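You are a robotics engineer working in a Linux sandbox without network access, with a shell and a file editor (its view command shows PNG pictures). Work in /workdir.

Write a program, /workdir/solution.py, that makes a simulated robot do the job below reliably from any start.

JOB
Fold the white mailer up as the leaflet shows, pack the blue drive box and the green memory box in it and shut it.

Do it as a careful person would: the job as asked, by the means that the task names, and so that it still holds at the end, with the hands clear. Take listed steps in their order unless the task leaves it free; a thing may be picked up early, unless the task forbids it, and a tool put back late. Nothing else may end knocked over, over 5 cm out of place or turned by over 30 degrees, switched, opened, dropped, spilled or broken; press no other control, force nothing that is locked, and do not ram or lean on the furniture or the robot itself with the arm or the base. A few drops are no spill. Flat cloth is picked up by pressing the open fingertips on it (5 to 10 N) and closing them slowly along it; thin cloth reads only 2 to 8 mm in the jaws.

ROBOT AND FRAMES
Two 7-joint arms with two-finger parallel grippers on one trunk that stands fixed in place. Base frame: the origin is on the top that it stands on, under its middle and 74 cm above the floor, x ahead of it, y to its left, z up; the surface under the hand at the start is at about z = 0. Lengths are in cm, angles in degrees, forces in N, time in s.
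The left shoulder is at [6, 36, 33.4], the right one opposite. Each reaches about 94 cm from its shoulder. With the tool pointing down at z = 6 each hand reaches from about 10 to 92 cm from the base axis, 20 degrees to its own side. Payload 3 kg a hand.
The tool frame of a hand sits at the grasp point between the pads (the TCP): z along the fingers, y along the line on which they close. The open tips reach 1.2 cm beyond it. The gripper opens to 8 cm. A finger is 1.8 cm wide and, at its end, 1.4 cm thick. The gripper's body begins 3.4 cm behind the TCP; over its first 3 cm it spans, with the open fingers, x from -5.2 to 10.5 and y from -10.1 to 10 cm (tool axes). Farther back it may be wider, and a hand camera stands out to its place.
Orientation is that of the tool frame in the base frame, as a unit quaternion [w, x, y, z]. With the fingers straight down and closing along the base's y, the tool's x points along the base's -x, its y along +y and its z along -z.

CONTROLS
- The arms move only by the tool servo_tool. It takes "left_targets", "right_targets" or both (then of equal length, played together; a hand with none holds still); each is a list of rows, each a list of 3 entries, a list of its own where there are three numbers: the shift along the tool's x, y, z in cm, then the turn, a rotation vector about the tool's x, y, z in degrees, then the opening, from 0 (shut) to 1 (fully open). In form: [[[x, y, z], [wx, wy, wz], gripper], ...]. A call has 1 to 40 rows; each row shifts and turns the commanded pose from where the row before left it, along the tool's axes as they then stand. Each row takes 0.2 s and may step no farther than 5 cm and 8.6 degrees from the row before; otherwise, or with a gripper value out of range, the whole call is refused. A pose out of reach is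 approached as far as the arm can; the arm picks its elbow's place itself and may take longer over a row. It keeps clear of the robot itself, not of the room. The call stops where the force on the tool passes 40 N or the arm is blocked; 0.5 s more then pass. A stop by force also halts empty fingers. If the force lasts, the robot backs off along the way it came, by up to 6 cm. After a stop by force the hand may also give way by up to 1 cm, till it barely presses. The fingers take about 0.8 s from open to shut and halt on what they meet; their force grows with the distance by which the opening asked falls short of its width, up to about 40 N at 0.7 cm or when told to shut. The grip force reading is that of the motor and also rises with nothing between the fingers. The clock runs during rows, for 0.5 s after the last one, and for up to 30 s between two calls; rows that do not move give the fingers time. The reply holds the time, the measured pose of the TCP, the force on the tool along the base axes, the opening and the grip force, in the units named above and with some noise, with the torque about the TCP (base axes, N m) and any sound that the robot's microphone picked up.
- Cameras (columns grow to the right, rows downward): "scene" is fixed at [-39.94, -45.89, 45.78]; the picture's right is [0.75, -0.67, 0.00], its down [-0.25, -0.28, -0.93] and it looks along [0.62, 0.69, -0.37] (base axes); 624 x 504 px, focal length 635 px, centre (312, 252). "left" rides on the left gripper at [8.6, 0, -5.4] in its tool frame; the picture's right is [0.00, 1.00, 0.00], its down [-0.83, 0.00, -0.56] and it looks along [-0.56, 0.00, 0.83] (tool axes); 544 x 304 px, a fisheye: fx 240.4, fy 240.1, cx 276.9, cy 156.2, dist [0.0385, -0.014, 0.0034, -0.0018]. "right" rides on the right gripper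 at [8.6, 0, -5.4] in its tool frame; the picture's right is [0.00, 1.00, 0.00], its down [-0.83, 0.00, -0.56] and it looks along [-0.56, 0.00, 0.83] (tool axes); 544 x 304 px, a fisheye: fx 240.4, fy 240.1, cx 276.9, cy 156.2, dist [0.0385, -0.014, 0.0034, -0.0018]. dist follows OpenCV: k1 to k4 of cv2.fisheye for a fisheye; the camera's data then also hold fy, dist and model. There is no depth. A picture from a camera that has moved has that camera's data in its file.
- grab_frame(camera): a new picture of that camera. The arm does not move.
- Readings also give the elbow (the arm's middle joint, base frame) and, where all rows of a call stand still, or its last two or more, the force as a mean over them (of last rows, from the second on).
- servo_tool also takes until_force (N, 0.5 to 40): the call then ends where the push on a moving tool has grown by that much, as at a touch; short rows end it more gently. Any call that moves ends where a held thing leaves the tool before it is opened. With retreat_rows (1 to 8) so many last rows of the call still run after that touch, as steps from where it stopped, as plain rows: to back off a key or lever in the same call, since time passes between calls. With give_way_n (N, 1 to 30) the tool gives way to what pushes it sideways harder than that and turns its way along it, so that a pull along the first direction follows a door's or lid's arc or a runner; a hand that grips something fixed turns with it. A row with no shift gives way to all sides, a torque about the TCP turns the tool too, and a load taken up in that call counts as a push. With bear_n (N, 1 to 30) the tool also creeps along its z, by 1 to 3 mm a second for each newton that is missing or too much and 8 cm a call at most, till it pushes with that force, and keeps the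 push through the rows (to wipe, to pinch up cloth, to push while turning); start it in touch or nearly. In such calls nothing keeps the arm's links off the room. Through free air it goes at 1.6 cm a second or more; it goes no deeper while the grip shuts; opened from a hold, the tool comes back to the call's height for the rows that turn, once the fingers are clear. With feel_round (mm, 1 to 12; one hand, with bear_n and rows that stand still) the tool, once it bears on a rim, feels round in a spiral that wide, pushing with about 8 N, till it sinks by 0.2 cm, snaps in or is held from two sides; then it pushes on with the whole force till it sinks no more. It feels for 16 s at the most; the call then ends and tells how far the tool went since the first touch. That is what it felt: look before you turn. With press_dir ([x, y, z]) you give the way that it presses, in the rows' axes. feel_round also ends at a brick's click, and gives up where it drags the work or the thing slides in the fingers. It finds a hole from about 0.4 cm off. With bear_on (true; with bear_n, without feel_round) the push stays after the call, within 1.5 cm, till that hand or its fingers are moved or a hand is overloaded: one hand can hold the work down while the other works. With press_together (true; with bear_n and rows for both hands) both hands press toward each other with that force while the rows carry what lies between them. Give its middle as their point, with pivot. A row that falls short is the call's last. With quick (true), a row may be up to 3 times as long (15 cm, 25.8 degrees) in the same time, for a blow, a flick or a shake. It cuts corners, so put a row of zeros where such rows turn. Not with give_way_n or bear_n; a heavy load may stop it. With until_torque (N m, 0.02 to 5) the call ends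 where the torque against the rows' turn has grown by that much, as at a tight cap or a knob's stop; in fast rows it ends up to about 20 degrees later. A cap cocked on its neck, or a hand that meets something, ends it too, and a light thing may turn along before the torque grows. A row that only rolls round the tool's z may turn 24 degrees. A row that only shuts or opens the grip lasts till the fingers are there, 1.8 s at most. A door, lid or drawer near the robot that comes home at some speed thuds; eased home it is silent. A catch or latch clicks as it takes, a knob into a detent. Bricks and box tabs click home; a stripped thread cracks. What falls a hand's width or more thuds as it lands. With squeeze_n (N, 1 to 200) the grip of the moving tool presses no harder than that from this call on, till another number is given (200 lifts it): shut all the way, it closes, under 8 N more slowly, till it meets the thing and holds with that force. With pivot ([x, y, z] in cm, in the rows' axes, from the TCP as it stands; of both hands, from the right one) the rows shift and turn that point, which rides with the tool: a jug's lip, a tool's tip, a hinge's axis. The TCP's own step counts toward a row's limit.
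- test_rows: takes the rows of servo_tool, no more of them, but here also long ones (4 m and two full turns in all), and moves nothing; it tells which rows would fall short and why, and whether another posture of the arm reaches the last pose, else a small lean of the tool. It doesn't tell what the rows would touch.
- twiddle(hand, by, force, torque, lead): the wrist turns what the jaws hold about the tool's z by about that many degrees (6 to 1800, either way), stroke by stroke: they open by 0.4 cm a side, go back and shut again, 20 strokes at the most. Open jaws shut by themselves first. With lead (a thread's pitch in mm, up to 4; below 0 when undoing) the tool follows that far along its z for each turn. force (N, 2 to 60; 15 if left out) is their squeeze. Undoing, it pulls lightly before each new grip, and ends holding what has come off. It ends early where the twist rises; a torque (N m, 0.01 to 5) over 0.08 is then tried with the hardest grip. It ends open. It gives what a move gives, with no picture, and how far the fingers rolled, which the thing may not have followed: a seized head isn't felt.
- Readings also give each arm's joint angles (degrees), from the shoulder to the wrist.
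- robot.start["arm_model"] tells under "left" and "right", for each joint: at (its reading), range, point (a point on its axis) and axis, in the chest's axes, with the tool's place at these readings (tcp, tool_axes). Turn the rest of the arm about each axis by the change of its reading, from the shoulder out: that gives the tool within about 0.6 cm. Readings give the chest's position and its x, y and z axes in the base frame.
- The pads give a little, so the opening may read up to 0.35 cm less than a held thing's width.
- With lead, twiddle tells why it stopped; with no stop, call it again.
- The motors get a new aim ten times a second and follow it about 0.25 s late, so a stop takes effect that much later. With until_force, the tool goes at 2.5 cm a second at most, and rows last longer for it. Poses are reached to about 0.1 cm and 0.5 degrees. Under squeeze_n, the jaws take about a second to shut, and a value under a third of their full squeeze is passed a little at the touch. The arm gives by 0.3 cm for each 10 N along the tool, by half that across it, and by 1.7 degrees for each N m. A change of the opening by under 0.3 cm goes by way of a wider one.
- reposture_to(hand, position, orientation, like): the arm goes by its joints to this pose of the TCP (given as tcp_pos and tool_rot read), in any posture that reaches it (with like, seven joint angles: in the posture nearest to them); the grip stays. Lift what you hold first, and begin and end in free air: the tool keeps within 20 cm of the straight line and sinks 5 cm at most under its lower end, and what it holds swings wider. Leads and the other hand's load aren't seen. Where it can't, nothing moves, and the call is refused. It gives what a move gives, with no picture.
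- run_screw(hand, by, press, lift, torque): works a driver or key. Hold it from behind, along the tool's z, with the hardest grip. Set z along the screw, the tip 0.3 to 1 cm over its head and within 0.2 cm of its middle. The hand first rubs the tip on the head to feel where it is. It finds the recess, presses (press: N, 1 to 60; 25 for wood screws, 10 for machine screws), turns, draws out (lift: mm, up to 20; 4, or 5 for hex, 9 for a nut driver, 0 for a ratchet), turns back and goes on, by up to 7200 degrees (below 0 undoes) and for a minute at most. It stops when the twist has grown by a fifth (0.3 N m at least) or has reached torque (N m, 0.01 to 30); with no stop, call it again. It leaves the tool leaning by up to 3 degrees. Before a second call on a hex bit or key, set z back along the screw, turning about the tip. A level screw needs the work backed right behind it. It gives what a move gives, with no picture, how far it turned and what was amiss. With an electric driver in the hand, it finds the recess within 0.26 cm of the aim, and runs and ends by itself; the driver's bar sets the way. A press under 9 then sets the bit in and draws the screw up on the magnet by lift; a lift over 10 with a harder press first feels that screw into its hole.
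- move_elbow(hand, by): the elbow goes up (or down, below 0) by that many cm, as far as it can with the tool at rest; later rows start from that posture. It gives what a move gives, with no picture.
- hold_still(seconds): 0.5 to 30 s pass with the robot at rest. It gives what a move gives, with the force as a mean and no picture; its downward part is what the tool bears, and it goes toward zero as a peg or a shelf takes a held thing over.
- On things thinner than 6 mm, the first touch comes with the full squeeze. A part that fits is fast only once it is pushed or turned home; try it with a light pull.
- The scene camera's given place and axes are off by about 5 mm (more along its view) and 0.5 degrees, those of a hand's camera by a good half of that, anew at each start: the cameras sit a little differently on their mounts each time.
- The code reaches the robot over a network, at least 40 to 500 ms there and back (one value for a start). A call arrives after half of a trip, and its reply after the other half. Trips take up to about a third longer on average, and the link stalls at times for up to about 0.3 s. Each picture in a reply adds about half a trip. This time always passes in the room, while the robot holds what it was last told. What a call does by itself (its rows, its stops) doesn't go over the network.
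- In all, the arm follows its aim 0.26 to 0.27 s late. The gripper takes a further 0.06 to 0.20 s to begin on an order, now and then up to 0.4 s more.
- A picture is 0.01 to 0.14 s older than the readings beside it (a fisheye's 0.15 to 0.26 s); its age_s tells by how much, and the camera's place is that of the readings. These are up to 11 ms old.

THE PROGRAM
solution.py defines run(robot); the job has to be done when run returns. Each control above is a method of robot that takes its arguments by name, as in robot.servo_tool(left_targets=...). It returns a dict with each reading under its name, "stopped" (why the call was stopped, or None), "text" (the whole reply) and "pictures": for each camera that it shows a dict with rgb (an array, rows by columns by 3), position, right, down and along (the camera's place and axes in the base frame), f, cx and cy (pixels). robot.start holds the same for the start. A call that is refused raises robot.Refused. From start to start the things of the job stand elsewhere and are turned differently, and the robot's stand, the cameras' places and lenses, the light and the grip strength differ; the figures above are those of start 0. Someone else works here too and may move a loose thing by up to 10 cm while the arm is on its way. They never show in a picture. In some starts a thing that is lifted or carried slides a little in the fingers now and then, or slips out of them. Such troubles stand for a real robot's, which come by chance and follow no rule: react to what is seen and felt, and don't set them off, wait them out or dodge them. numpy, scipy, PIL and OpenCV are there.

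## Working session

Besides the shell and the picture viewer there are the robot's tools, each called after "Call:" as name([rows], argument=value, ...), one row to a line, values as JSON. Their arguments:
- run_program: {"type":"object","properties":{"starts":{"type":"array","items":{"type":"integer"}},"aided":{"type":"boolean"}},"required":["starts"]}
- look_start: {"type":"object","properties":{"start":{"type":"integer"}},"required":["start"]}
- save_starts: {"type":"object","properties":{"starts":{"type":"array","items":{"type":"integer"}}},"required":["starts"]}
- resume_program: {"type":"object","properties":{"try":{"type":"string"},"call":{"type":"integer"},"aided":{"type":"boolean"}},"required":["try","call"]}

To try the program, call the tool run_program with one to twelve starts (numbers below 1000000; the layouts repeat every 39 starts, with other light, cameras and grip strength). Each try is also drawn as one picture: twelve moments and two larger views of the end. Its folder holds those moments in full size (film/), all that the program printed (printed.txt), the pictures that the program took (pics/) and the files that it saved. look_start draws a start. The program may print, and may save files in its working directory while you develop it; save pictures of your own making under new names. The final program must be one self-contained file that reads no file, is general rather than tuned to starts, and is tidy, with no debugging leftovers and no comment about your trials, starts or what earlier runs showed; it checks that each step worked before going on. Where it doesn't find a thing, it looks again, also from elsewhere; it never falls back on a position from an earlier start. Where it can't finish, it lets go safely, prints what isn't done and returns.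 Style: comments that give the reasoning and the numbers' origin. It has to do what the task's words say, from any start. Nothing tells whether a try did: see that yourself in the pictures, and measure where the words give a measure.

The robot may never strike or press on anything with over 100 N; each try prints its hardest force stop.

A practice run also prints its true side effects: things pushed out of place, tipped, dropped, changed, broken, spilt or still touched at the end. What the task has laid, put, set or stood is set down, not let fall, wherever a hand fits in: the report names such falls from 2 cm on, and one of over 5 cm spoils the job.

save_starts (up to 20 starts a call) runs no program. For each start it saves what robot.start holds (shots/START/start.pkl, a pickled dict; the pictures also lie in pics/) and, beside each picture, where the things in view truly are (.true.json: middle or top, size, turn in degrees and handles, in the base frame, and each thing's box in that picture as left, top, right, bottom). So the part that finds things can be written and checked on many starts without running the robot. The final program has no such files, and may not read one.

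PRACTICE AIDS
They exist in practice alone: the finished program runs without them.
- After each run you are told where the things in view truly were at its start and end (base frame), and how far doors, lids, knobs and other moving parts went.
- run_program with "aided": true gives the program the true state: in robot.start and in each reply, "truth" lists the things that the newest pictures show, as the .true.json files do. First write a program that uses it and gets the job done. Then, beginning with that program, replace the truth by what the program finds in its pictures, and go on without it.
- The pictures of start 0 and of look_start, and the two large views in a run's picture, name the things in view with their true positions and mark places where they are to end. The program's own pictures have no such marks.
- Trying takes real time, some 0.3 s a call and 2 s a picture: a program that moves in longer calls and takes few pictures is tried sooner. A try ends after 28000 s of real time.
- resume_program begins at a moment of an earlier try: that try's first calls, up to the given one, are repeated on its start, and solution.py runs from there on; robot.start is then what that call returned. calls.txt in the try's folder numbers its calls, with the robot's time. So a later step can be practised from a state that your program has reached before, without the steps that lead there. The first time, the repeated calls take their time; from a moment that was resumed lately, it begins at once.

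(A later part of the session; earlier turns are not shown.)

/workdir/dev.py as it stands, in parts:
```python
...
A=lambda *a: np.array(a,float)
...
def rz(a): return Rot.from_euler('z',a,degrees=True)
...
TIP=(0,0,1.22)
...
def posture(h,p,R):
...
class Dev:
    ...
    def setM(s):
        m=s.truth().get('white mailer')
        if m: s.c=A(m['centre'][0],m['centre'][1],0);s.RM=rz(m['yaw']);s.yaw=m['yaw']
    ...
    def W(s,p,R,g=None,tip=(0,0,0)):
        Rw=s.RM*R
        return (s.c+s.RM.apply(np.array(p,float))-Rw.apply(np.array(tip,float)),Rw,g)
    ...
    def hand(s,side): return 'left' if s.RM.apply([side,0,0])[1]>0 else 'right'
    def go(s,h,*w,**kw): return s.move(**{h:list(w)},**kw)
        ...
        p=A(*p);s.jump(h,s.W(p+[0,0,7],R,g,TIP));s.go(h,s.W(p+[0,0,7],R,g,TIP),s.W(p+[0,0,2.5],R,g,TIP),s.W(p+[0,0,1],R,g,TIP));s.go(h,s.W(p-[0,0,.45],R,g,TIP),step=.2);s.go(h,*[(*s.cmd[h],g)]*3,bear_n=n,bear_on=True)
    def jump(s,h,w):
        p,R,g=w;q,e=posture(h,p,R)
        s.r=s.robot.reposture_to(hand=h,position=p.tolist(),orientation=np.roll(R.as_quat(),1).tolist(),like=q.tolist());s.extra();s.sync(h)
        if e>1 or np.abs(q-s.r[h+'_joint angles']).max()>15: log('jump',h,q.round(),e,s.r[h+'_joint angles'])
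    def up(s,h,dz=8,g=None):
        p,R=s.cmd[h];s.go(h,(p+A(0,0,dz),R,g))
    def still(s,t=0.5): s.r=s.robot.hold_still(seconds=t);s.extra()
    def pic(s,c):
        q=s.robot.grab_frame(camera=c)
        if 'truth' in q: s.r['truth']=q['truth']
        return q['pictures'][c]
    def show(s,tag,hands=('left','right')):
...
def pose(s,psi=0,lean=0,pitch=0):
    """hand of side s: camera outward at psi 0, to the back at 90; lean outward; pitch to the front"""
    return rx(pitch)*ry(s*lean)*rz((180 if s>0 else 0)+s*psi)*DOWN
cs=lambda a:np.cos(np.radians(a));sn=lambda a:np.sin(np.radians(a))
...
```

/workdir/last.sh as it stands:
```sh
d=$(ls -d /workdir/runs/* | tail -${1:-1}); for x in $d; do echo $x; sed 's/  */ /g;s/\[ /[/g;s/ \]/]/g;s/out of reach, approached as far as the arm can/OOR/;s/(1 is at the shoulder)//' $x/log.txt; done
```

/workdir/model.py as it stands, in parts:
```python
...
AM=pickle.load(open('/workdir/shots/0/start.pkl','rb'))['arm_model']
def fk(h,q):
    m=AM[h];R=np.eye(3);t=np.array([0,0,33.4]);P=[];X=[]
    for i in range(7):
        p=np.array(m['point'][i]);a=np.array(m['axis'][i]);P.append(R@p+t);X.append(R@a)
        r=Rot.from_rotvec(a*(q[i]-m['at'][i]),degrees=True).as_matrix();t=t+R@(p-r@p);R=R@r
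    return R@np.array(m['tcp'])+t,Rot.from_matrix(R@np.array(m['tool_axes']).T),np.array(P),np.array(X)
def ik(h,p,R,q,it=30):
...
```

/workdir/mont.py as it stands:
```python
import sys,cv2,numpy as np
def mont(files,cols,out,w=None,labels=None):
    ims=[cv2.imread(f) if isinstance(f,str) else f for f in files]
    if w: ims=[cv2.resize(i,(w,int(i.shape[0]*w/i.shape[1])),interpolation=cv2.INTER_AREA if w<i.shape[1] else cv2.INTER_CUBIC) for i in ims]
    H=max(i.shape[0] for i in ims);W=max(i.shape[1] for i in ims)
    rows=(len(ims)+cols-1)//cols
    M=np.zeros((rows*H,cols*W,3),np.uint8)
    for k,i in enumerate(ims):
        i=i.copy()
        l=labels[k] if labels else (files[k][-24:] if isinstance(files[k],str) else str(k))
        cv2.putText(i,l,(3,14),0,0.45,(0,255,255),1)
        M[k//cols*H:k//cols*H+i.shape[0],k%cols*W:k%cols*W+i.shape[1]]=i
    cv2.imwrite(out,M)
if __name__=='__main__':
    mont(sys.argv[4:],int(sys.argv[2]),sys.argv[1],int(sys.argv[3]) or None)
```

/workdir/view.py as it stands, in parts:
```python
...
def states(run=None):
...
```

Call:
resume_program(try="013_start10", call=15, aided=true)

```text
start 10: the program ran to its end; ended at 238 s after 106 calls; force stops 0; side effects: none; picture: runs/050_start10/film.png
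truly, at the start (base frame, cm): white mailer middle [21.1, -2.2, 0.2], turned 90.0 degrees; blue drive box middle [30.6, -29.8, 0.8], turned -65.0 degrees; white mailer inside top [20.7, -2.2, 0.3], turned 90.0 degrees; green memory box middle [29.6, 29.7, 0.8], turned 146.0 degrees
truly, at the end (base frame, cm): white mailer middle [32.5, -1.2, 0.2], turned 92.0 degrees; blue drive box middle [30.6, -29.8, 0.8], turned -65.0 degrees; white mailer inside top [32.1, -1.3, 0.3], turned 92.0 degrees; green memory box middle [29.6, 29.7, 0.8], turned 146.0 degrees; white mailer left front ear middle [38.6, -9.9, 3.8], turned to 81.2 degrees (shut 90.0, open 0.0); white mailer left outer wall middle [32.9, -13.0, 0.2], turned to 0.4 degrees (shut 90.0, open 0.0); white mailer left back ear middle [26.9, -10.3, 3.8], turned to 82.0 degrees (shut 90.0, open 0.0); white mailer front wall middle [40.0, -0.9, 2.2], turned to 44.0 degrees (shut 90.0, open 0.0); white mailer left wall top middle [33.1, -16.3, 0.2], turned to -0.0 degrees (shut 90.0, open 0.0); white mailer right front ear middle [37.9, 7.8, 3.8], turned to 82.0 degrees (shut 90.0, open 0.0); white mailer right inner wall middle [31.8, 16.3, 3.7], turned to 2.7 degrees (shut 90.0, open 0.0); white mailer left inner wall middle [33.2, -19.5, 0.2], turned to -0.0 degrees (shut 90.0, open 0.0); white mailer right wall top middle [31.9, 13.5, 2.1], turned to 10.9 degrees (shut 90.0, open 0.0); white mailer back wall middle [24.8, -1.5, 2.1], turned to 41.4 degrees (shut 90.0, open 0.0); white mailer right outer wall middle [32.0, 10.4, 1.0], turned to 17.2 degrees (shut 90.0, open 0.0); white mailer left lid wing middle [19.1, -11.6, 7.6], turned to 0.1 degrees (shut 90.0, open 0.0)
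truly, parts that move: white mailer right outer wall turns from 90 (shut) to 0 (open) degrees: 0 at the start, -0.1 to 41.3 on the way, 17.2 at the end; white mailer right wall top turns from 90 (shut) to 0 (open) degrees: 0 at the start, 0 to 27.6 on the way, 10.9 at the end; white mailer right back ear turns from 90 (shut) to 0 (open) degrees: 0 at the start, 0 to 145.2 on the way, 83.2 at the end; white mailer right inner wall turns from 90 (shut) to 0 (open) degrees: 0 at the start, 0 to 14 on the way, 2.7 at the end; white mailer left inner wall turns from 90 (shut) to 0 (open) degrees: -0 at the start, -0 to -0 on the way, -0 at the end; white mailer right front ear turns from 90 (shut) to 0 (open) degrees: 0 at the start, 0 to 142.8 on the way, 82 at the end; white mailer back wall turns from 90 (shut) to 0 (open) degrees: 0 at the start, 0 to 89.1 on the way, 41.4 at the end; white mailer left wall top turns from 90 (shut) to 0 (open) degrees: -0 at the start, -0 to -0 on the way, -0 at the end
```

```bash
cd /workdir && sh last.sh | grep -v ' rel\| grip\| open'
```

```text
/workdir/runs/050_start10
jump right [52. 0. 0. 167. 4. 21. -44.] 0.03955895729518488 [33.4, 0.2, 18.4, 167.0, 3.3, 20.6, -43.5]
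9 push r:[-14.3 7.7 1.4] F[-17.9 0.8 10.] w0.0 |M[0. 0. 0.2] 0 0 
10 lift r:[-12. 7.8 5.6] F[-11. 2.1 14.1] w0.0 |M[0. 0. 0.2] 0 0 lbe=56
12 fold r:[-6.4 7.7 3.9] F[-0.7 0.6 0.3] w0.0 |M[0. 0. 0.2] 0 0 lbe=143
14 ear r:[-10.1 7.6 7.7] F[0.2 1. 0.3] w0.0 |M[0. 0. 0.2] 0 0 lbe=82
25 push l:[14.2 7.7 1.4] F[18.8 -0.1 14.2] w0.0 |M[0. 0. 0.2] 0 0 lbe=82
26 lift l:[11.9 7.8 5.6] F[9.2 5.1 12.5] w0.0 |M[-0.1 0. 0.2] 1 0 lbe=82 rbe=57
28 fold l:[6.3 7.6 3.8] F[-0.7 -0.9 0.2] w0.0 |M[-0.1 0. 0.2] 0 0 lbe=82 rbe=145
30 ear l:[10.3 7.5 7.9] F[0.4 0.7 -0.1] w0.0 |M[0. 0. 0.2] 0 0 lbe=82 rbe=83
37 turned l:[8.5 2.7 4.2] F[1.8 3.1 12.6] w0.27 |M[0.1 -0. 0.2] 0 0 B=63 rbe=90
38 slip l:[8.6 1.9 3.5] F[-0.8 3. 17.3] w0.27 |M[0.1 -0. 0.2] 0 0 B=75 lbe=82 rbe=90
39 slip l:[8.6 1.2 2.5] F[-1.8 3.5 13.6] w0.27 |M[0.1 -0. 0.2] 0 0 B=89 lbe=82 rbe=90
43 up l:[8.1 4. 10.6] F[-0. -0.3 1.2] w3.95 |M[0. 0.1 0.2] 0 0 B=45 lbe=82 rbe=83
53 push r:[-14.2 -8.1 1.3] F[-10.5 0.3 4.8] w0.0 |M[0. 0. 0.2] 0 0 B=45 lbe=82 rbe=83
54 lift r:[-12.1 -8. 5.5] F[-8.6 1.4 10.] w0.0 |M[0.1 -0. 0.2] 0 0 B=45 lbe=82 lfe=55 rbe=83
56 fold r:[-6.5 -8. 3.8] F[-0.2 -0.4 2.1] w0.0 |M[0.1 -0. 0.2] 0 0 B=45 lbe=82 lfe=141 rbe=83
58 ear r:[-10.3 -8. 7.9] F[-0.1 -0.7 0.4] w0.0 |M[0.1 -0. 0.2] 0 0 B=45 lbe=82 lfe=81 rbe=83
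69 push l:[14.3 -8.1 1.4] F[12. -2.3 4.7] w0.01 |M[-0. -0.1 0.2] 0 0 B=44 lbe=82 lfe=81 rbe=83
70 lift l:[12. -8.1 5.5] F[7.1 -0.5 8.6] w0.01 |M[-0.2 -0.1 0.2] 0 0 B=44 lbe=82 lfe=81 rbe=83 rfe=56
72 fold l:[6.4 -8. 3.8] F[-0.2 -1.4 0.9] w0.01 |M[-0.1 -0.1 0.2] 0 0 B=44 lbe=82 lfe=81 rbe=83 rfe=143
74 ear l:[10.3 -8.1 8.] F[-0.2 -0.3 0.1] w0.01 |M[-0.1 -0.2 0.2] 0 0 B=44 lbe=82 lfe=81 rbe=83 rfe=82
78 push l:[22. -1.1 1.3] F[16.7 -3.3 8.] w0.01 |M[-0.1 -0.2 0.2] 0 0 B=44 lbe=82 lfe=81 rbe=83 rfe=82
79 lift l:[14.7 -0.8 11.9] F[0.3 1.4 1.1] w0.01 |M[-0.2 -0.2 0.2] 1 0 B=44 lbe=82 lfe=81 rbe=83 rfe=82 ri=14 ro=41 rt=28
80 top l:[14.7 -0.8 12.] F[0.7 1.5 0.9] w0.01 |M[-0.2 -0.2 0.2] 0 0 B=44 lbe=82 lfe=81 rbe=83 rfe=82 ri=14 ro=41 rt=28
81 strip l:[22.5 -1.2 8.7] F[0.1 -0.6 0.2] w0.01 |M[-0.1 -0.3 0.2] 0 0 B=44 lbe=82 lfe=81 rbe=83 rfe=82 ri=3 ro=17 rt=11
90 turned r:[-8.5 -3.4 4.6] F[-0.1 -1.5 5.2] w0.29 |M[-0. -0.1 0.2] 0 0 B=42 F=56 lbe=82 lfe=90 rfe=82 ri=3 ro=17 rt=11
91 slip r:[-8.4 -2.5 4.2] F[-0.9 -3.8 20.9] w0.29 |M[0.1 0.2 0.2] 0 0 B=42 F=65 lbe=82 lfe=90 rfe=82 ri=3 ro=17 rt=11
92 slip r:[-8.4 -1.5 2.9] F[-2.9 3.6 20.3] w0.29 |M[0.1 0.2 0.2] 0 0 B=42 F=83 lbe=82 lfe=91 rfe=82 ri=3 ro=17 rt=11
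96 up r:[-8.6 -4. 10.7] F[0.5 0.3 -0.7] w3.93 |M[-0.1 0.2 0.2] 0 0 B=41 F=44 lbe=82 lfe=81 rfe=82 ri=3 ro=17 rt=11
96 end l:[17.9 -9.8 13.2] F[-0.3 -0.2 0.1] w0.01 r:[-8.6 -4. 10.7] F[0.5 0.3 -0.7] w3.93 |M[-0.1 0.2 0.2] 0 0 B=41 F=44 lbe=82 lfe=81 rfe=82 ri=3 ro=17 rt=11
```

```bash
cd /workdir; tail -3 runs/050_start10/calls.txt | cut -c1-150; cat > /tmp/a.py <<'E'
import sys,os; sys.path.insert(0,'/workdir');os.chdir('/tmp')
from dev import *
from model import ik
for c,yaw in(((32.5,-1.2),92),((24,0),-90)):
  for s in(-1,1):
    RM=rz(yaw);h='left' if RM.apply([s,0,0])[1]>0 else 'right'
    R=RM*pose(s,180,72);p=A(*c,0)+RM.apply([7.5*s,0,6])
    rg=np.random.default_rng(0);lim=np.array(AM[h]['range']);seen=[]
    for k in range(40):
        q0=A(30,20,0,140,rg.uniform(-150,150),rg.uniform(-60,120),rg.uniform(-200,110))
        q,e=ik(h,p,R,q0,80)
        if e<2e-3 and not any(np.abs(q[4:]-x[4:]).max()<60 for x in seen):
            seen.append(q);P=fk(h,q)[2];print(c,h,q.round(),'elbow',P[3].round(),'wrist',P[4].round())
print(lim.T)
E
python /tmp/a.py
```

```text
119 237.9 s grab_frame
120 238.1 s grab_frame
121 238.2 s grab_frame
(32.5, -1.2) right [ -52.   80.   36.  143. -108.  -22. -199.] elbow [ 30. -58.  33.] wrist [ 31. -31.   5.]
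(32.5, -1.2) right [ 128.   98.  -47.  163. -163.  127.   70.] elbow [-8. -8. 23.] wrist [ 25. -28.  15.]
(32.5, -1.2) right [ 20.  24.   1. 155. 108.  71.   1.] elbow [ 25. -29.  59.] wrist [ 33. -26.  21.]
(32.5, -1.2) left [ -69.   98.   40.  145. -116.   -1. -202.] elbow [22. 63. 23.] wrist [28. 28.  5.]
(32.5, -1.2) left [ 134.   94.  -47.  163. -162.  117.   72.] elbow [-11.   9.  26.] wrist [23. 25. 15.]
(32.5, -1.2) left [ 21.  24.   5. 156. 118.  70.  -1.] elbow [25. 28. 59.] wrist [32. 23. 21.]
(24, 0) left [ -78.   98.   29.  153. -131.    2. -200.] elbow [16. 65. 22.] wrist [21. 30.  5.]
(24, 0) left [ 141.   77.  -42.  172. -163.  114.   60.] elbow [-16.  12.  34.] wrist [16. 26. 17.]
(24, 0) left [ 22.  22.   8. 166. 122.  73.  -8.] elbow [23. 28. 60.] wrist [25. 24. 21.]
(24, 0) right [ -72.   96.   34.  149. -150.   -2. -173.] elbow [ 20. -64.  23.] wrist [ 25. -30.   4.]
(24, 0) right [ 141.   77.  -42.  172. -163.  114.   60.] elbow [-16. -12.  34.] wrist [ 16. -26.  17.]
(24, 0) right [ 22.  22.   8. 166. 122.  73.  -8.] elbow [ 23. -28.  60.] wrist [ 25. -24.  21.]
[[-164.  -99. -164.    6. -164.  -33. -209.]
 [ 164.   99.  164.  174.  164.  179.  119.]]
```

```bash
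cd /workdir; python - <<'E'
s=open('dev.py').read()
if 'def shold' not in s:
    s=s.replace("def jump(s,h,w):\n        p,R,g=w;q,e=posture(h,p,R)","def jump(s,h,w,like=None):\n        p,R,g=w;q,e=posture(h,p,R) if like is None else (A(*like),0)")
    s+='''
def shold(d,s,lean=72):
    h=d.hand(s);R=pose(s,180,lean);C=(-.89,0,1.22)
    P=lambda z,w:d.W([7.7*s,0,z-.35],R,w/4,C)
    d.jump(h,P(13,4),[20,24,1,155,110,71,0]);d.go(h,P(13,4),P(8.5,4));d.go(h,P(6.9,4),step=.5);d.show('above',h)
    for z,w in((6.25,3.7),(5.95,2.7),(5.65,1.7),(5.2,.8),(4.75,.2)):
        d.go(h,P(z,w),step=.1);d.pic(h);d.show('S',h)
'''
    open('dev.py','w').write(s)
E
cat > solution.py <<'E'
import sys; sys.path.insert(0,'/workdir')
from dev import *
def run(robot):
    d=Dev(robot);W=d.W
    d.pic('scene');d.setM()
    d.go('right',W([-12,-3,14],pose(-1,-90),1,TIP))
    shold(d,-1)
    d.pic('scene');d.pic('left');d.show('end')
E
```

```text
(no output)
```

Call:
resume_program(try="050_start10", call=121, aided=true)

```text
start 10: the program ran to its end; ended at 257 s after 17 calls; force stops 0; side effects: none; picture: runs/051_start10/film.png
truly, at the start (base frame, cm): white mailer middle [21.1, -2.2, 0.2], turned 90.0 degrees; blue drive box middle [30.6, -29.8, 0.8], turned -65.0 degrees; white mailer inside top [20.7, -2.2, 0.3], turned 90.0 degrees; green memory box middle [29.6, 29.7, 0.8], turned 146.0 degrees
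truly, at the end (base frame, cm): white mailer middle [32.4, -1.2, 0.2], turned 92.0 degrees; white mailer inside top [32.0, -1.2, 0.3], turned 92.0 degrees; green memory box middle [29.6, 29.7, 0.8], turned 146.0 degrees; white mailer left front ear middle [38.3, -10.0, 3.8], turned to 78.9 degrees (shut 90.0, open 0.0); white mailer left outer wall middle [32.8, -13.0, 0.2], turned to 0.3 degrees (shut 90.0, open 0.0); white mailer left back ear middle [26.7, -10.3, 3.8], turned to 80.1 degrees (shut 90.0, open 0.0); white mailer left inner wall middle [33.0, -19.5, 0.2], turned to -0.0 degrees (shut 90.0, open 0.0); white mailer front wall middle [39.8, -1.0, 2.3], turned to 46.8 degrees (shut 90.0, open 0.0); white mailer back wall middle [24.7, -1.5, 2.1], turned to 40.5 degrees (shut 90.0, open 0.0); white mailer right inner wall middle [31.8, 16.3, 3.7], turned to 2.7 degrees (shut 90.0, open 0.0); white mailer right front ear middle [37.7, 7.8, 3.8], turned to 82.0 degrees (shut 90.0, open 0.0); white mailer left lid wing middle [18.8, -11.6, 7.4], turned to 0.1 degrees (shut 90.0, open 0.0); white mailer right wall top middle [31.9, 13.5, 2.1], turned to 10.9 degrees (shut 90.0, open 0.0); white mailer lid middle [18.5, -1.7, 7.4], turned to -0.0 degrees (shut 90.0, open 0.0); white mailer right outer wall middle [32.0, 10.4, 1.0], turned to 17.2 degrees (shut 90.0, open 0.0); white mailer right back ear middle [26.1, 7.3, 3.8], turned to 83.2 degrees (shut 90.0, open 0.0)
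truly, parts that move: white mailer right outer wall turns from 90 (shut) to 0 (open) degrees: 0 at the start, -0.1 to 41.3 on the way, 17.2 at the end; white mailer right wall top turns from 90 (shut) to 0 (open) degrees: 0 at the start, 0 to 27.6 on the way, 10.9 at the end; white mailer right back ear turns from 90 (shut) to 0 (open) degrees: 0 at the start, 0 to 145.2 on the way, 83.2 at the end; white mailer right inner wall turns from 90 (shut) to 0 (open) degrees: 0 at the start, 0 to 14 on the way, 2.7 at the end; white mailer left inner wall turns from 90 (shut) to 0 (open) degrees: -0 at the start, -0 to -0 on the way, -0 at the end; white mailer right front ear turns from 90 (shut) to 0 (open) degrees: 0 at the start, 0 to 142.8 on the way, 82 at the end; white mailer back wall turns from 90 (shut) to 0 (open) degrees: 0 at the start, 0 to 89.1 on the way, 40.5 at the end; white mailer left wall top turns from 90 (shut) to 0 (open) degrees: -0 at the start, -0 to -0 on the way, -0 at the end
```

```bash
cd /workdir && sh last.sh
```

```text
/workdir/runs/051_start10
jump right [20. 24. 1. 155. 110. 71. 0.] 0 [2.2, 5.1, 17.2, 162.9, 103.0, 67.5, 12.1]
3 above r:[-8.5 0. 7.9] F[0.1 -0.8 -0.1] w7.95 |M[0. 0. 0.2] 0 0 B=41 F=44 lbe=82 lfe=81 rfe=82 ri=3 rt=11
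4 S r:[-8.6 0. 7.2] F[-0.8 0. 11.7] w7.33 |M[0. 0. 0.2] 0 0 B=41 F=44 lbe=80 lfe=80 rfe=82 ri=3 rt=11
5 S r:[-8.7 0.1 7.] F[-0. 1.6 8.9] w5.31 |M[0. 0. 0.2] 0 0 B=41 F=54 lbe=80 lfe=80 rfe=82 ri=3 rt=11
6 S r:[-8.8 0. 6.4] F[0.2 -0.3 1.3] w3.43 |M[0. 0.1 0.2] 0 0 B=40 F=47 lbe=80 lfe=79 rfe=82 ri=3 rt=11
7 S r:[-8.5 0.1 6.1] F[-0.5 0.5 0.6] w1.63 |M[0. 0.1 0.2] 0 0 B=40 F=47 lbe=80 lfe=79 rfe=82 ri=3 rt=11
8 S r:[-8.6 -0. 5.7] F[0.2 0.2 -0.1] w0.46 |M[0. 0.1 0.2] 0 0 B=40 F=47 lbe=80 lfe=79 rfe=82 ri=3 rt=11
8 end l:[18. -10. 13.2] F[0. 0.6 -0.8] w0.01 r:[-8.6 -0. 5.7] F[0.2 0.2 -0.1] w0.46 |M[0. 0.1 0.2] 0 0 B=40 F=47 lbe=80 lfe=79 rbe=83 rfe=82 ri=3 ro=17 rt=11
```

```bash
cd /workdir && ls runs/051_start10/pics | grep png; python mont.py /tmp/m.png 2 544 $(ls runs/051_start10/pics/*right.png | head -3) $(ls runs/051_start10/pics/*scene.png | tail -1)
```

```text
151_right.png
152_scene.png
158_right.png
161_right.png
163_right.png
165_right.png
167_right.png
168_scene.png
169_left.png
```

View /tmp/m.png

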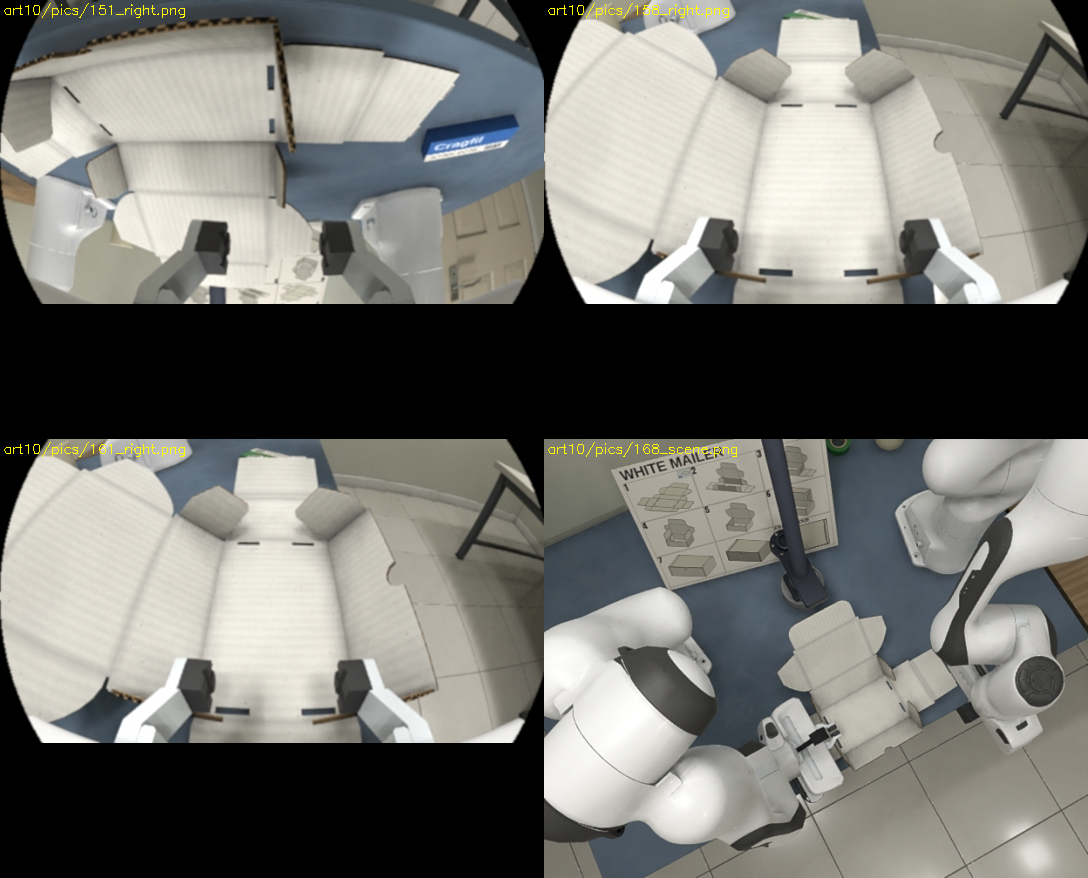

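```bash
cd /workdir && python - <<'E'
s=open('dev.py').read()
s=s.replace("P=lambda z,w:d.W([7.7*s,0,z-.35],R,w/4,C)","P=lambda z,w:d.W([8*s,0,z],R,w/4,C)")
s=s.replace("d.go(h,P(6.9,4),step=.5)","d.go(h,P(6.6,4),step=.5)")
s=s.replace("for z,w in((6.25,3.7),(5.95,2.7),(5.65,1.7),(5.2,.8),(4.75,.2)):\n        d.go(h,P(z,w),step=.1);d.pic(h);d.show('S',h)",
"z0,w0=6.6,4\n    for z,w in((5.4,4),(5.3,3.3),(5.05,2.4),(4.85,1.5),(4.6,.7),(4.3,.2)):\n        d.go(h,*[P(z0+(z-z0)*t,w0+(w-w0)*t) for t in(.25,.5,.75,1)],step=.15);z0,w0=z,w\n        if w==4: d.pic(h)\n        d.show('S',h)")
open('dev.py','w').write(s)
E
```

```text
(no output)
```

Call:
resume_program(try="050_start10", call=121, aided=true)

```text
start 10: the program ran to its end; ended at 258 s after 14 calls; force stops 0; side effects: mailer left front ear is still touched; mailer left back ear is still touched; picture: runs/052_start10/film.png
truly, at the start (base frame, cm): white mailer middle [21.1, -2.2, 0.2], turned 90.0 degrees; blue drive box middle [30.6, -29.8, 0.8], turned -65.0 degrees; white mailer inside top [20.7, -2.2, 0.3], turned 90.0 degrees; green memory box middle [29.6, 29.7, 0.8], turned 146.0 degrees
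truly, at the end (base frame, cm): white mailer middle [32.5, -1.2, 0.2], turned 92.0 degrees; white mailer inside top [32.1, -1.2, 0.3], turned 92.0 degrees; green memory box middle [29.6, 29.7, 0.8], turned 146.0 degrees; white mailer left front ear middle [36.3, -10.0, 3.3], turned to 79.6 degrees (shut 90.0, open 0.0); white mailer left back ear middle [29.2, -10.2, 3.4], turned to 80.7 degrees (shut 90.0, open 0.0); white mailer left outer wall middle [32.9, -13.0, 0.2], turned to 0.4 degrees (shut 90.0, open 0.0); white mailer left lid wing middle [25.2, -11.4, 11.1], turned to -0.7 degrees (shut 90.0, open 0.0); white mailer front wall middle [38.3, -1.0, 3.0], turned to 81.5 degrees (shut 90.0, open 0.0); white mailer back wall middle [26.5, -1.4, 3.1], turned to 79.3 degrees (shut 90.0, open 0.0); white mailer lid middle [24.9, -1.5, 11.1], turned to -1.0 degrees (shut 90.0, open 0.0); white mailer right inner wall middle [31.8, 16.3, 3.7], turned to 2.7 degrees (shut 90.0, open 0.0); white mailer right front ear middle [35.6, 7.7, 3.3], turned to 82.0 degrees (shut 90.0, open 0.0); white mailer right wall top middle [31.9, 13.5, 2.1], turned to 10.9 degrees (shut 90.0, open 0.0); white mailer right outer wall middle [32.0, 10.4, 1.0], turned to 17.2 degrees (shut 90.0, open 0.0); white mailer tuck flap middle [23.3, -1.6, 18.7], turned to 0.0 degrees (shut 90.0, open 0.0); white mailer right back ear middle [28.5, 7.4, 3.4], turned to 83.1 degrees (shut 90.0, open 0.0)
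truly, parts that move: white mailer left front ear turns from 90 (shut) to 0 (open) degrees: 81.2 at the start, 79.3 to 81.7 on the way, 79.6 at the end; white mailer left outer wall turns from 90 (shut) to 0 (open) degrees: 0.4 at the start, 0.4 to 0.4 on the way, 0.4 at the end; white mailer left back ear turns from 90 (shut) to 0 (open) degrees: 82 at the start, 80.1 to 82.9 on the way, 80.7 at the end; white mailer front wall turns from 90 (shut) to 0 (open) degrees: 44 at the start, 43.7 to 81.5 on the way, 81.5 at the end; white mailer left wall top turns from 90 (shut) to 0 (open) degrees: -0 at the start, -0 to -0 on the way, -0 at the end; white mailer right front ear turns from 90 (shut) to 0 (open) degrees: 82 at the start, 82 to 82 on the way, 82 at the end; white mailer right inner wall turns from 90 (shut) to 0 (open) degrees: 2.7 at the start, 2.7 to 2.7 on the way, 2.7 at the end; white mailer left inner wall turns from 90 (shut) to 0 (open) degrees: -0 at the start, -0 to -0 on the way, -0 at the end
```

```bash
cd /workdir && sh last.sh
```

```text
/workdir/runs/052_start10
jump right [20. 24. 1. 155. 110. 71. 0.] 0 [-6.9, 4.2, 25.8, 163.4, 102.3, 66.9, 12.9]
3 above r:[-8.7 -0. 7.9] F[-0.4 -0.4 -0.7] w7.96 |M[0. 0. 0.2] 0 0 B=41 F=44 lbe=82 lfe=81 rfe=82 ri=3 rt=11
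4 S r:[-8.9 -0.1 7.2] F[-2.6 0.6 27.9] w7.94 |M[0. 0. 0.2] 0 0 B=42 F=44 lbe=83 lfe=82 rbe=83 rfe=82 ri=3 ro=17 rt=11
5 S r:[-9. -0. 7.1] F[-2.4 1.2 25.9] w6.53 |M[0. 0. 0.2] 0 0 B=48 F=50 lbe=82 lfe=81 rbe=83 rfe=82 ri=3 ro=17 rt=11
6 S r:[-9.1 -0.2 6.8] F[-3.9 -1.2 27.2] w4.77 |M[0. 0. 0.2] 0 0 B=58 F=58 lbe=81 lfe=80 rbe=83 rfe=82 ri=3 ro=17 rt=11
7 S r:[-9. -0.1 6.5] F[-3.1 -0.6 23.6] w2.87 |M[0. 0. 0.2] 0 0 B=66 F=67 lbe=81 lfe=80 lw=-3 rbe=83 rfe=82 ri=3 ro=17 rt=11
8 S r:[-9. -0.1 6.1] F[-1.9 -2.3 17.6] w1.3 |M[0. 0. 0.2] 0 0 B=74 F=76 lbe=80 lfe=79 rbe=83 rfe=82 ri=3 ro=17 rt=11
9 S r:[-9. -0. 5.8] F[-1.4 -2.5 15.3] w0.22 |M[0. 0. 0.2] 0 0 B=79 F=82 lbe=81 lfe=80 rfe=82 ri=3 ro=17 rt=11
9 end l:[18. -10. 13.2] F[0.7 -0.6 0.] w0.03 r:[-9. -0. 5.8] F[-1.4 -2.5 15.3] w0.22 |M[0. 0. 0.2] 0 0 B=79 F=82 lbe=81 lfe=80 rbe=83 rfe=82 ri=3 ro=17 rt=11
```

```bash
cd /workdir; cat >> dev.py <<'E'
def roll(d,s,y=-.3):
    h=d.hand(s);R=pose(s,-90)
    K=lambda x,z,w=4:d.W([s*(x+1.34+w/2),y,z],R,w/8,TIP)
    d.jump(h,K(17,10));d.go(h,K(17,10),K(21.5,6),K(21.3,3));d.show('start',h)
    arc=lambda *a:[K(8.98+12*cs(t),-1.2+12*sn(t)) for t in a]
    d.go(h,*arc(22,30,40,50,60),step=1);d.pic(h);d.show('60',h)
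    d.go(h,*arc(70,80,90),step=1);d.show('90',h)
    for t in(120,150,178):
        d.go(h,K(8.83+4.8*cs(t-15),6.15+4.8*sn(t-15)),K(8.83+4.8*cs(t),6.15+4.8*sn(t)),step=.7);d.show(t,h)
    for z in(5.3,4,2.3):
        d.go(h,K(3.9 if z>5 else 3.66,z),step=.5);d.show('down',h)
    for w in(3,2,1.3,.9,0):
        d.go(h,*[K(7.66-max(w,.95)+(.48 if w==0 else 0),2.3,w)]*2,step=.5);d.show('shut',h)
E
cat > solution.py <<'E'
import sys; sys.path.insert(0,'/workdir')
from dev import *
def run(robot):
    d=Dev(robot);W=d.W
    d.pic('right');d.setM()
    roll(d,1)
    d.pic('right');d.still(3);d.go('left',(*d.cmd['left'],.5),(*d.cmd['left'],.5));d.show('open');d.up('left',8)
    d.pic('left');d.show('end')
E
```

```text
(no output)
```

Call:
resume_program(try="052_start10", call=135, aided=true)

```text
start 10: the program ran to its end; ended at 293 s after 22 calls; force stops 0; side effects: none; picture: runs/053_start10/film.png
truly, at the start (base frame, cm): white mailer middle [21.1, -2.2, 0.2], turned 90.0 degrees; blue drive box middle [30.6, -29.8, 0.8], turned -65.0 degrees; white mailer inside top [20.7, -2.2, 0.3], turned 90.0 degrees; green memory box middle [29.6, 29.7, 0.8], turned 146.0 degrees
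truly, at the end (base frame, cm): white mailer middle [32.1, -1.4, 0.2], turned 92.0 degrees; white mailer inside top [31.7, -1.4, 0.3], turned 92.0 degrees; green memory box middle [29.6, 29.7, 0.8], turned 146.0 degrees; white mailer right inner wall middle [31.8, 8.5, 6.7], turned to 70.8 degrees (shut 90.0, open 0.0); white mailer left front ear middle [38.2, -10.5, 3.7], turned to 69.7 degrees (shut 90.0, open 0.0); white mailer left back ear middle [26.6, -10.6, 3.8], turned to 76.9 degrees (shut 90.0, open 0.0); white mailer left outer wall middle [32.5, -13.2, 0.2], turned to 0.7 degrees (shut 90.0, open 0.0); white mailer right wall top middle [31.7, 11.1, 5.1], turned to 31.3 degrees (shut 90.0, open 0.0); white mailer left wall top middle [32.7, -16.5, 0.2], turned to 0.1 degrees (shut 90.0, open 0.0); white mailer right front ear middle [37.4, 7.6, 3.8], turned to 81.3 degrees (shut 90.0, open 0.0); white mailer right outer wall middle [31.8, 9.2, 2.5], turned to 51.8 degrees (shut 90.0, open 0.0); white mailer right back ear middle [26.0, 7.2, 3.8], turned to 81.4 degrees (shut 90.0, open 0.0); white mailer left inner wall middle [32.8, -19.7, 0.3], turned to 0.1 degrees (shut 90.0, open 0.0); white mailer front wall middle [39.5, -1.2, 2.3], turned to 46.8 degrees (shut 90.0, open 0.0); white mailer back wall middle [24.6, -1.7, 2.2], turned to 44.2 degrees (shut 90.0, open 0.0); white mailer left lid wing middle [18.6, -11.7, 7.5], turned to -0.7 degrees (shut 90.0, open 0.0)
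truly, parts that move: white mailer left front ear turns from 90 (shut) to 0 (open) degrees: 81.2 at the start, 69.7 to 81.7 on the way, 69.7 at the end; white mailer left outer wall turns from 90 (shut) to 0 (open) degrees: 0.4 at the start, 0.4 to 0.7 on the way, 0.7 at the end; white mailer left back ear turns from 90 (shut) to 0 (open) degrees: 82 at the start, 76.9 to 82.9 on the way, 76.9 at the end; white mailer front wall turns from 90 (shut) to 0 (open) degrees: 44 at the start, 43.7 to 81.7 on the way, 46.8 at the end; white mailer left wall top turns from 90 (shut) to 0 (open) degrees: -0 at the start, -0 to 0.1 on the way, 0.1 at the end; white mailer right front ear turns from 90 (shut) to 0 (open) degrees: 82 at the start, 81.3 to 92.7 on the way, 81.3 at the end; white mailer right inner wall turns from 90 (shut) to 0 (open) degrees: 2.7 at the start, 2.7 to 122.8 on the way, 70.8 at the end; white mailer left inner wall turns from 90 (shut) to 0 (open) degrees: -0 at the start, -0 to 0.1 on the way, 0.1 at the end
```

```bash
cd /workdir && sh last.sh
```

```text
/workdir/runs/053_start10
1 start l:[24.6 -0.1 4.4] F[-0.2 -0.4 0.8] w4.0 |M[0. 0. 0.2] 0 0 B=79 F=81 lbe=81 lfe=80 rbe=83 rfe=82 ri=3 ro=17 rt=11
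2 60 l:[18.5 -0.5 10.1] F[1.1 1.2 0.3] w3.97 |M[0. 0. 0.2] 0 0 B=80 F=81 lbe=81 lfe=80 rfe=82 ri=10 ro=42 rt=23
3 90 l:[12.4 -0.1 12.1] F[0.3 -0. 0.3] w3.97 |M[0. 0.1 0.2] 0 0 F=81 lbe=80 lfe=80 rbe=86 rfe=86 ri=9 ro=76 rt=22
4 120 l:[9.7 -0.4 11.6] F[0.3 -0.1 0.8] w3.97 |M[0. 0.1 0.2] 0 0 F=81 lbe=80 lfe=80 rbe=90 rfe=90 ri=10 ro=90 rt=23
5 150 l:[8. -0.4 9.7] F[0.2 -0.5 2.] w4.0 |M[0. 0.1 0.2] 0 0 F=81 lbe=80 lfe=79 rbe=90 rfe=90 ri=16 ro=90 rt=47
6 178 l:[7.4 -0.3 7.6] F[-0.2 -1.2 3.4] w3.99 |M[0. 0.1 0.2] 0 0 B=80 F=81 lbe=80 lfe=79 rbe=91 rfe=91 ri=37 ro=90 rt=57
7 down l:[7.2 -0.2 6.6] F[1.3 0.3 3.3] w3.99 |M[0. 0.1 0.2] 0 0 B=80 F=81 lbe=80 lfe=79 rbe=93 rfe=90 ri=45 ro=90 rt=65
 >> the left forearm leant on something, up to 29 N
8 down l:[6.9 -0.3 5.4] F[3.2 0.6 2.9] w4.01 |M[0. 0.1 0.2] 0 0 B=80 F=82 lbe=80 lfe=79 rbe=94 rfe=90 ri=59 ro=90 rt=67
 >> the left forearm leant on something, up to 14 N
9 down l:[7. -0.2 3.6] F[-0.5 0.2 2.] w4.0 |M[0. 0.1 0.2] 1 0 B=79 F=82 lbe=80 lfe=79 rbe=94 rfe=90 ri=75 ro=90 rt=67
 >> the left forearm leant on something, up to 8 N
 >> stopped in row 3 (left hand): the held thing left the tool; the commanded pose is now the measured one
10 shut l:[7.5 -0.3 3.5] F[2.4 -0.3 -0.3] w2.92 |M[0. 0.1 0.2] 0 0 B=79 F=81 lbe=79 lfe=78 rbe=94 rfe=93 ri=90 ro=91 rt=63
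 >> the left forearm leant on something, up to 6 N
 >> stopped in row 3 (left hand): the held thing left the tool; the commanded pose is now the measured one
11 shut l:[7.9 -0.3 3.5] F[1.6 -0.6 -0.4] w1.98 |M[-0.1 0.1 0.2] 0 0 B=79 F=80 lbe=79 lfe=78 rbe=91 rfe=91 ri=106 ro=90 rt=59
 >> the left forearm leant on something, up to 6 N
12 shut l:[8.4 -0.3 3.5] F[4. -0.5 0.4] w1.47 |M[0.2 0.3 0.2] 0 0 B=79 F=80 lbe=77 lfe=75 rbe=90 rfe=90 ri=114 ro=90 rt=58
 >> the left forearm leant on something, up to 6 N
 >> stopped in row 2 (left hand): the held thing left the tool; the commanded pose is now the measured one
13 shut l:[8.5 -0.3 3.5] F[-1.3 0.6 0.6] w1.33 |M[0.2 0.3 0.2] 1 1 B=80 F=80 lbe=77 lfe=75 rbe=90 rfe=90 ri=120 ro=90 rt=54
 >> the left forearm leant on something, up to 5 N
14 shut l:[8.6 -0.4 3.5] F[0.7 1.1 0.1] w0.84 |M[0.1 0.2 0.2] 0 0 B=80 F=80 lbe=77 lfe=76 rbe=90 rfe=90 ri=123 ro=90 rt=56
 >> the left forearm leant on something, up to 5 N
16 open l:[8.6 -0.4 3.5] F[-1.1 -0.9 1.] w3.95 r:[-9. 0.1 6.] F[0.8 -0.9 2.6] w0.34 |M[0.1 0.3 0.2] 0 0 B=78 F=79 lbe=77 lfe=75 rbe=89 rfe=89 ri=109 ro=89 rt=49
17 end l:[8.3 -0.3 11.4] F[0.7 -0.1 -0.6] w3.95 r:[-9. 0.1 6.] F[0.1 -0.2 0.1] w0.33 |M[-0.2 0.4 0.2] 0 0 B=44 F=47 lbe=77 lfe=70 rbe=81 rfe=81 ri=71 ro=52 rt=31
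```

```bash
cd /workdir && python view.py 7 "(90,25);(90,89);(180,15)" 110 && python - <<'E'
import sys; sys.path.insert(0,'/workdir')
from view import *
S=states()
for i in(0,1,2,3,6,7,9): print(S[i]['left'][3],S[i]['right'][3])
E
```

```text
[41.3, -10.0, -10.2, 172.0, -6.0, 18.0, -141.1] [-6.2, 26.3, 21.7, 155.3, 102.2, 63.2, -2.3]
[-80.5, -18.4, 127.4, 165.5, 78.2, 14.8, -207.5] [-6.2, 26.3, 21.7, 155.3, 102.3, 63.2, -2.4]
[-35.3, -19.1, 84.4, 166.0, 51.3, 24.6, -177.9] [-6.2, 26.3, 21.7, 155.3, 102.3, 63.2, -2.4]
[-31.6, -23.6, 85.8, 159.8, 49.1, 31.9, -168.8] [-6.2, 26.3, 21.7, 155.3, 102.3, 63.2, -2.4]
[-57.8, -26.5, 117.0, 151.0, 57.3, 28.2, -170.0] [-6.2, 26.3, 21.7, 155.3, 102.3, 63.1, -2.4]
[-60.6, -27.9, 120.5, 150.2, 60.0, 27.8, -171.9] [-6.2, 26.3, 21.7, 155.3, 102.3, 63.1, -2.4]
[-67.5, -32.5, 129.1, 147.4, 68.1, 26.7, -177.3] [-6.2, 26.3, 21.7, 155.3, 102.2, 63.2, -2.2]
```

View /tmp/m.png

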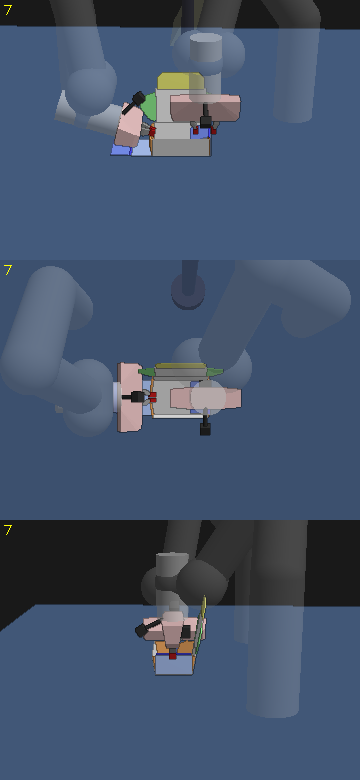

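```bash
cd /workdir; python - <<'E'
s=open('dev.py').read()
s=s[:s.index('def roll')]+'''def roll(d,s,y=-.3):
    h=d.hand(s)
    K=lambda x,z,w=4,l=0:d.W([s*x,y,z],pose(s,-90,l),w/8,(0,np.sign(pose(s,-90).inv().apply([-s,0,0])[1])*(1.34+w/2),1.22))
    d.jump(h,K(15,11,0,-12));d.go(h,K(20.6,7,0,-15),K(20.6,3.3,0,-12));d.show('start',h)
    arc=lambda *a:[K(8.98+12*cs(t),-1.2+12*sn(t),0,-12*min(1,(100-t)/40)) for t in a]
    d.go(h,*arc(24,30,40,50,60),step=1);d.pic(h);d.show('60',h)
    d.go(h,*arc(70,80,90),step=1);d.show('90',h)
    for t,w in((120,1.4),(150,2.8),(178,4)):
        d.go(h,K(8.83+4.8*cs(t-15),6.15+4.8*sn(t-15),w-.7),K(8.83+4.8*cs(t),6.15+4.8*sn(t),w),step=.7)
    d.show(t,h)
    d.go(h,K(3.9,5.3),K(3.7,4),K(3.7,2.3),step=.5);d.show('down',h)
    d.go(h,K(7.16,2.3,0),K(7.16,2.3,0),step=.8);d.show('shut',h)
    for z in(1.8,1.4,1,.7):
        d.go(h,K(7.16,z,0),step=.15);d.show('press',h)
'''
open('dev.py','w').write(s)
E
```

```text
(no output)
```

Call:
resume_program(try="052_start10", call=135, aided=true)

```text
start 10: the program ran to its end; ended at 289 s after 20 calls; force stops 2, the hardest at 43 N; side effects: mailer left front ear is still touched; picture: runs/054_start10/film.png
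truly, at the start (base frame, cm): white mailer middle [21.1, -2.2, 0.2], turned 90.0 degrees; blue drive box middle [30.6, -29.8, 0.8], turned -65.0 degrees; white mailer inside top [20.7, -2.2, 0.3], turned 90.0 degrees; green memory box middle [29.6, 29.7, 0.8], turned 146.0 degrees
truly, at the end (base frame, cm): white mailer middle [32.3, -0.5, 0.2], turned 92.0 degrees; white mailer inside top [31.9, -0.5, 0.3], turned 92.0 degrees; green memory box middle [29.6, 29.7, 0.8], turned 146.0 degrees; white mailer left front ear middle [36.4, -9.7, 3.4], turned to 70.4 degrees (shut 90.0, open 0.0); white mailer right inner wall middle [32.0, 9.4, 6.8], turned to 66.0 degrees (shut 90.0, open 0.0); white mailer left outer wall middle [32.7, -12.3, 0.2], turned to 0.9 degrees (shut 90.0, open 0.0); white mailer left back ear middle [26.8, -9.8, 3.8], turned to 75.3 degrees (shut 90.0, open 0.0); white mailer left wall top middle [32.8, -15.6, 0.2], turned to 0.0 degrees (shut 90.0, open 0.0); white mailer right wall top middle [31.9, 12.0, 5.1], turned to 35.7 degrees (shut 90.0, open 0.0); white mailer right front ear middle [35.7, 8.4, 3.4], turned to 82.3 degrees (shut 90.0, open 0.0); white mailer right outer wall middle [31.9, 10.2, 2.5], turned to 51.4 degrees (shut 90.0, open 0.0); white mailer right back ear middle [26.2, 8.1, 3.8], turned to 81.6 degrees (shut 90.0, open 0.0); white mailer left inner wall middle [32.9, -18.8, 0.3], turned to 0.0 degrees (shut 90.0, open 0.0); white mailer front wall middle [38.3, -0.3, 3.0], turned to 78.4 degrees (shut 90.0, open 0.0); white mailer back wall middle [24.8, -0.8, 2.2], turned to 44.0 degrees (shut 90.0, open 0.0); white mailer left lid wing middle [19.1, -10.8, 7.9], turned to -0.7 degrees (shut 90.0, open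 0.0)
truly, parts that move: white mailer left front ear turns from 90 (shut) to 0 (open) degrees: 79.6 at the start, 70.3 to 80 on the way, 70.4 at the end; white mailer left back ear turns from 90 (shut) to 0 (open) degrees: 80.7 at the start, 75.3 to 81 on the way, 75.3 at the end; white mailer left outer wall turns from 90 (shut) to 0 (open) degrees: 0.4 at the start, 0.4 to 0.9 on the way, 0.9 at the end; white mailer left lid wing turns from 90 (shut) to 0 (open) degrees: -0.7 at the start, -0.7 to -0.7 on the way, -0.7 at the end; white mailer front wall turns from 90 (shut) to 0 (open) degrees: 81.5 at the start, 78.4 to 81.8 on the way, 78.4 at the end; white mailer back wall turns from 90 (shut) to 0 (open) degrees: 79.3 at the start, 44 to 81.6 on the way, 44 at the end; white mailer lid turns from 90 (shut) to 0 (open) degrees: -1 at the start, -1 to -0.1 on the way, -0.7 at the end; white mailer right inner wall turns from 90 (shut) to 0 (open) degrees: 2.7 at the start, 2.7 to 113 on the way, 66 at the end
```

```bash
cd /workdir && sh last.sh
```

```text
/workdir/runs/054_start10
1 start l:[21.6 -0.2 4.9] F[-0.3 -0.7 -0.1] w0.03 |M[0. 0. 0.2] 0 0 B=79 F=81 lbe=81 lfe=80 rbe=83 rfe=82 ri=3 ro=17 rt=11
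2 60 l:[16.2 -0.4 10.3] F[0.6 -0.4 0.2] w0.03 |M[0. 0. 0.2] 0 0 B=79 F=81 lbe=81 lfe=80 rbe=83 rfe=82 ri=10 ro=43 rt=24
3 90 l:[10.2 -0.1 12.1] F[0.9 -0.6 0.] w0.03 |M[0. 0.1 0.2] 0 0 B=80 F=81 lbe=81 lfe=80 rbe=86 rfe=86 ri=10 ro=76 rt=22
6 178 l:[7.3 -0.3 7.6] F[0. 0.2 2.4] w4.02 |M[0. 0.1 0.2] 0 0 B=80 F=81 lbe=80 lfe=79 rbe=89 rfe=89 ri=22 ro=87 rt=71
 >> the left forearm leant on something, up to 54 N
 >> hardest press of base, trunk or arm so far: 51 N
 >> stopped in row 10 (left hand): the arm was blocked; the commanded pose is now the measured one
7 down l:[6.9 -0.5 4.1] F[2.1 -0.4 0.2] w4.02 |M[0. 0.1 0.2] 0 0 B=80 F=81 lbe=79 lfe=78 rbe=96 rfe=94 ri=67 ro=91 rt=71
 >> the left forearm leant on something, up to 10 N
 >> hardest press of base, trunk or arm so far: 51 N
8 shut l:[8.7 -0.4 3.5] F[2.2 -1.5 1.1] w0.92 |M[0.2 0.2 0.2] 0 0 B=80 F=81 lbe=77 lfe=78 rbe=90 rfe=90 ri=110 ro=90 rt=69
 >> hardest press of base, trunk or arm so far: 51 N
9 press l:[8.6 -0.4 3.5] F[5.3 0.9 13.9] w0.91 |M[0.1 0.2 0.2] 1 0 B=81 F=81 lbe=77 lfe=78 rbe=90 rfe=90 ri=111 ro=90 rt=69
 >> hardest press of base, trunk or arm so far: 51 N
10 press l:[8.6 -0.4 3.5] F[8.8 6.9 25.2] w0.91 |M[0.1 0.2 0.2] 0 0 B=81 F=82 lbe=77 lfe=78 rbe=90 rfe=90 ri=112 ro=90 rt=68
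 >> hardest press of base, trunk or arm so far: 51 N
 >> stopped in row 3 (left hand): the force on the tool passed its limit at 41 N (the readings are from after the stop); the commanded pose is now the measured one
11 press l:[8.6 -0.4 3.5] F[0.7 -0.6 2.2] w0.91 |M[0.1 0.2 0.2] 1 0 B=82 F=82 lbe=77 lfe=78 rbe=90 rfe=90 ri=112 ro=90 rt=68
 >> hardest press of base, trunk or arm so far: 51 N
 >> stopped in row 10 (left hand): the force on the tool passed its limit at 43 N (the readings are from after the stop); the commanded pose is now the measured one
12 press l:[8.5 -0.4 3.5] F[1.4 -0.6 0.8] w0.91 |M[0. 0.2 0.2] 1 0 B=82 F=82 lbe=77 lfe=78 rbe=90 rfe=90 ri=113 ro=90 rt=67
 >> hardest press of base, trunk or arm so far: 51 N
 >> hardest press of base, trunk or arm so far: 51 N
14 open l:[8.5 -0.4 3.5] F[-1.1 1.2 0.9] w3.98 r:[-9. 0. 6.] F[0.6 -0. 1.6] w0.34 |M[0. 0.2 0.2] 0 0 B=79 F=81 lbe=77 lfe=78 rbe=89 rfe=89 ri=100 ro=89 rt=59
 >> hardest press of base, trunk or arm so far: 51 N
15 end l:[8.4 -0.5 11.5] F[0.7 0.2 0.7] w3.97 r:[-9. 0. 6.] F[0.1 -0.3 2.8] w0.33 |M[0.7 0.2 0.2] 0 0 B=44 F=78 lbe=75 lfe=70 rbe=82 rfe=82 ri=66 ro=51 rt=36
```

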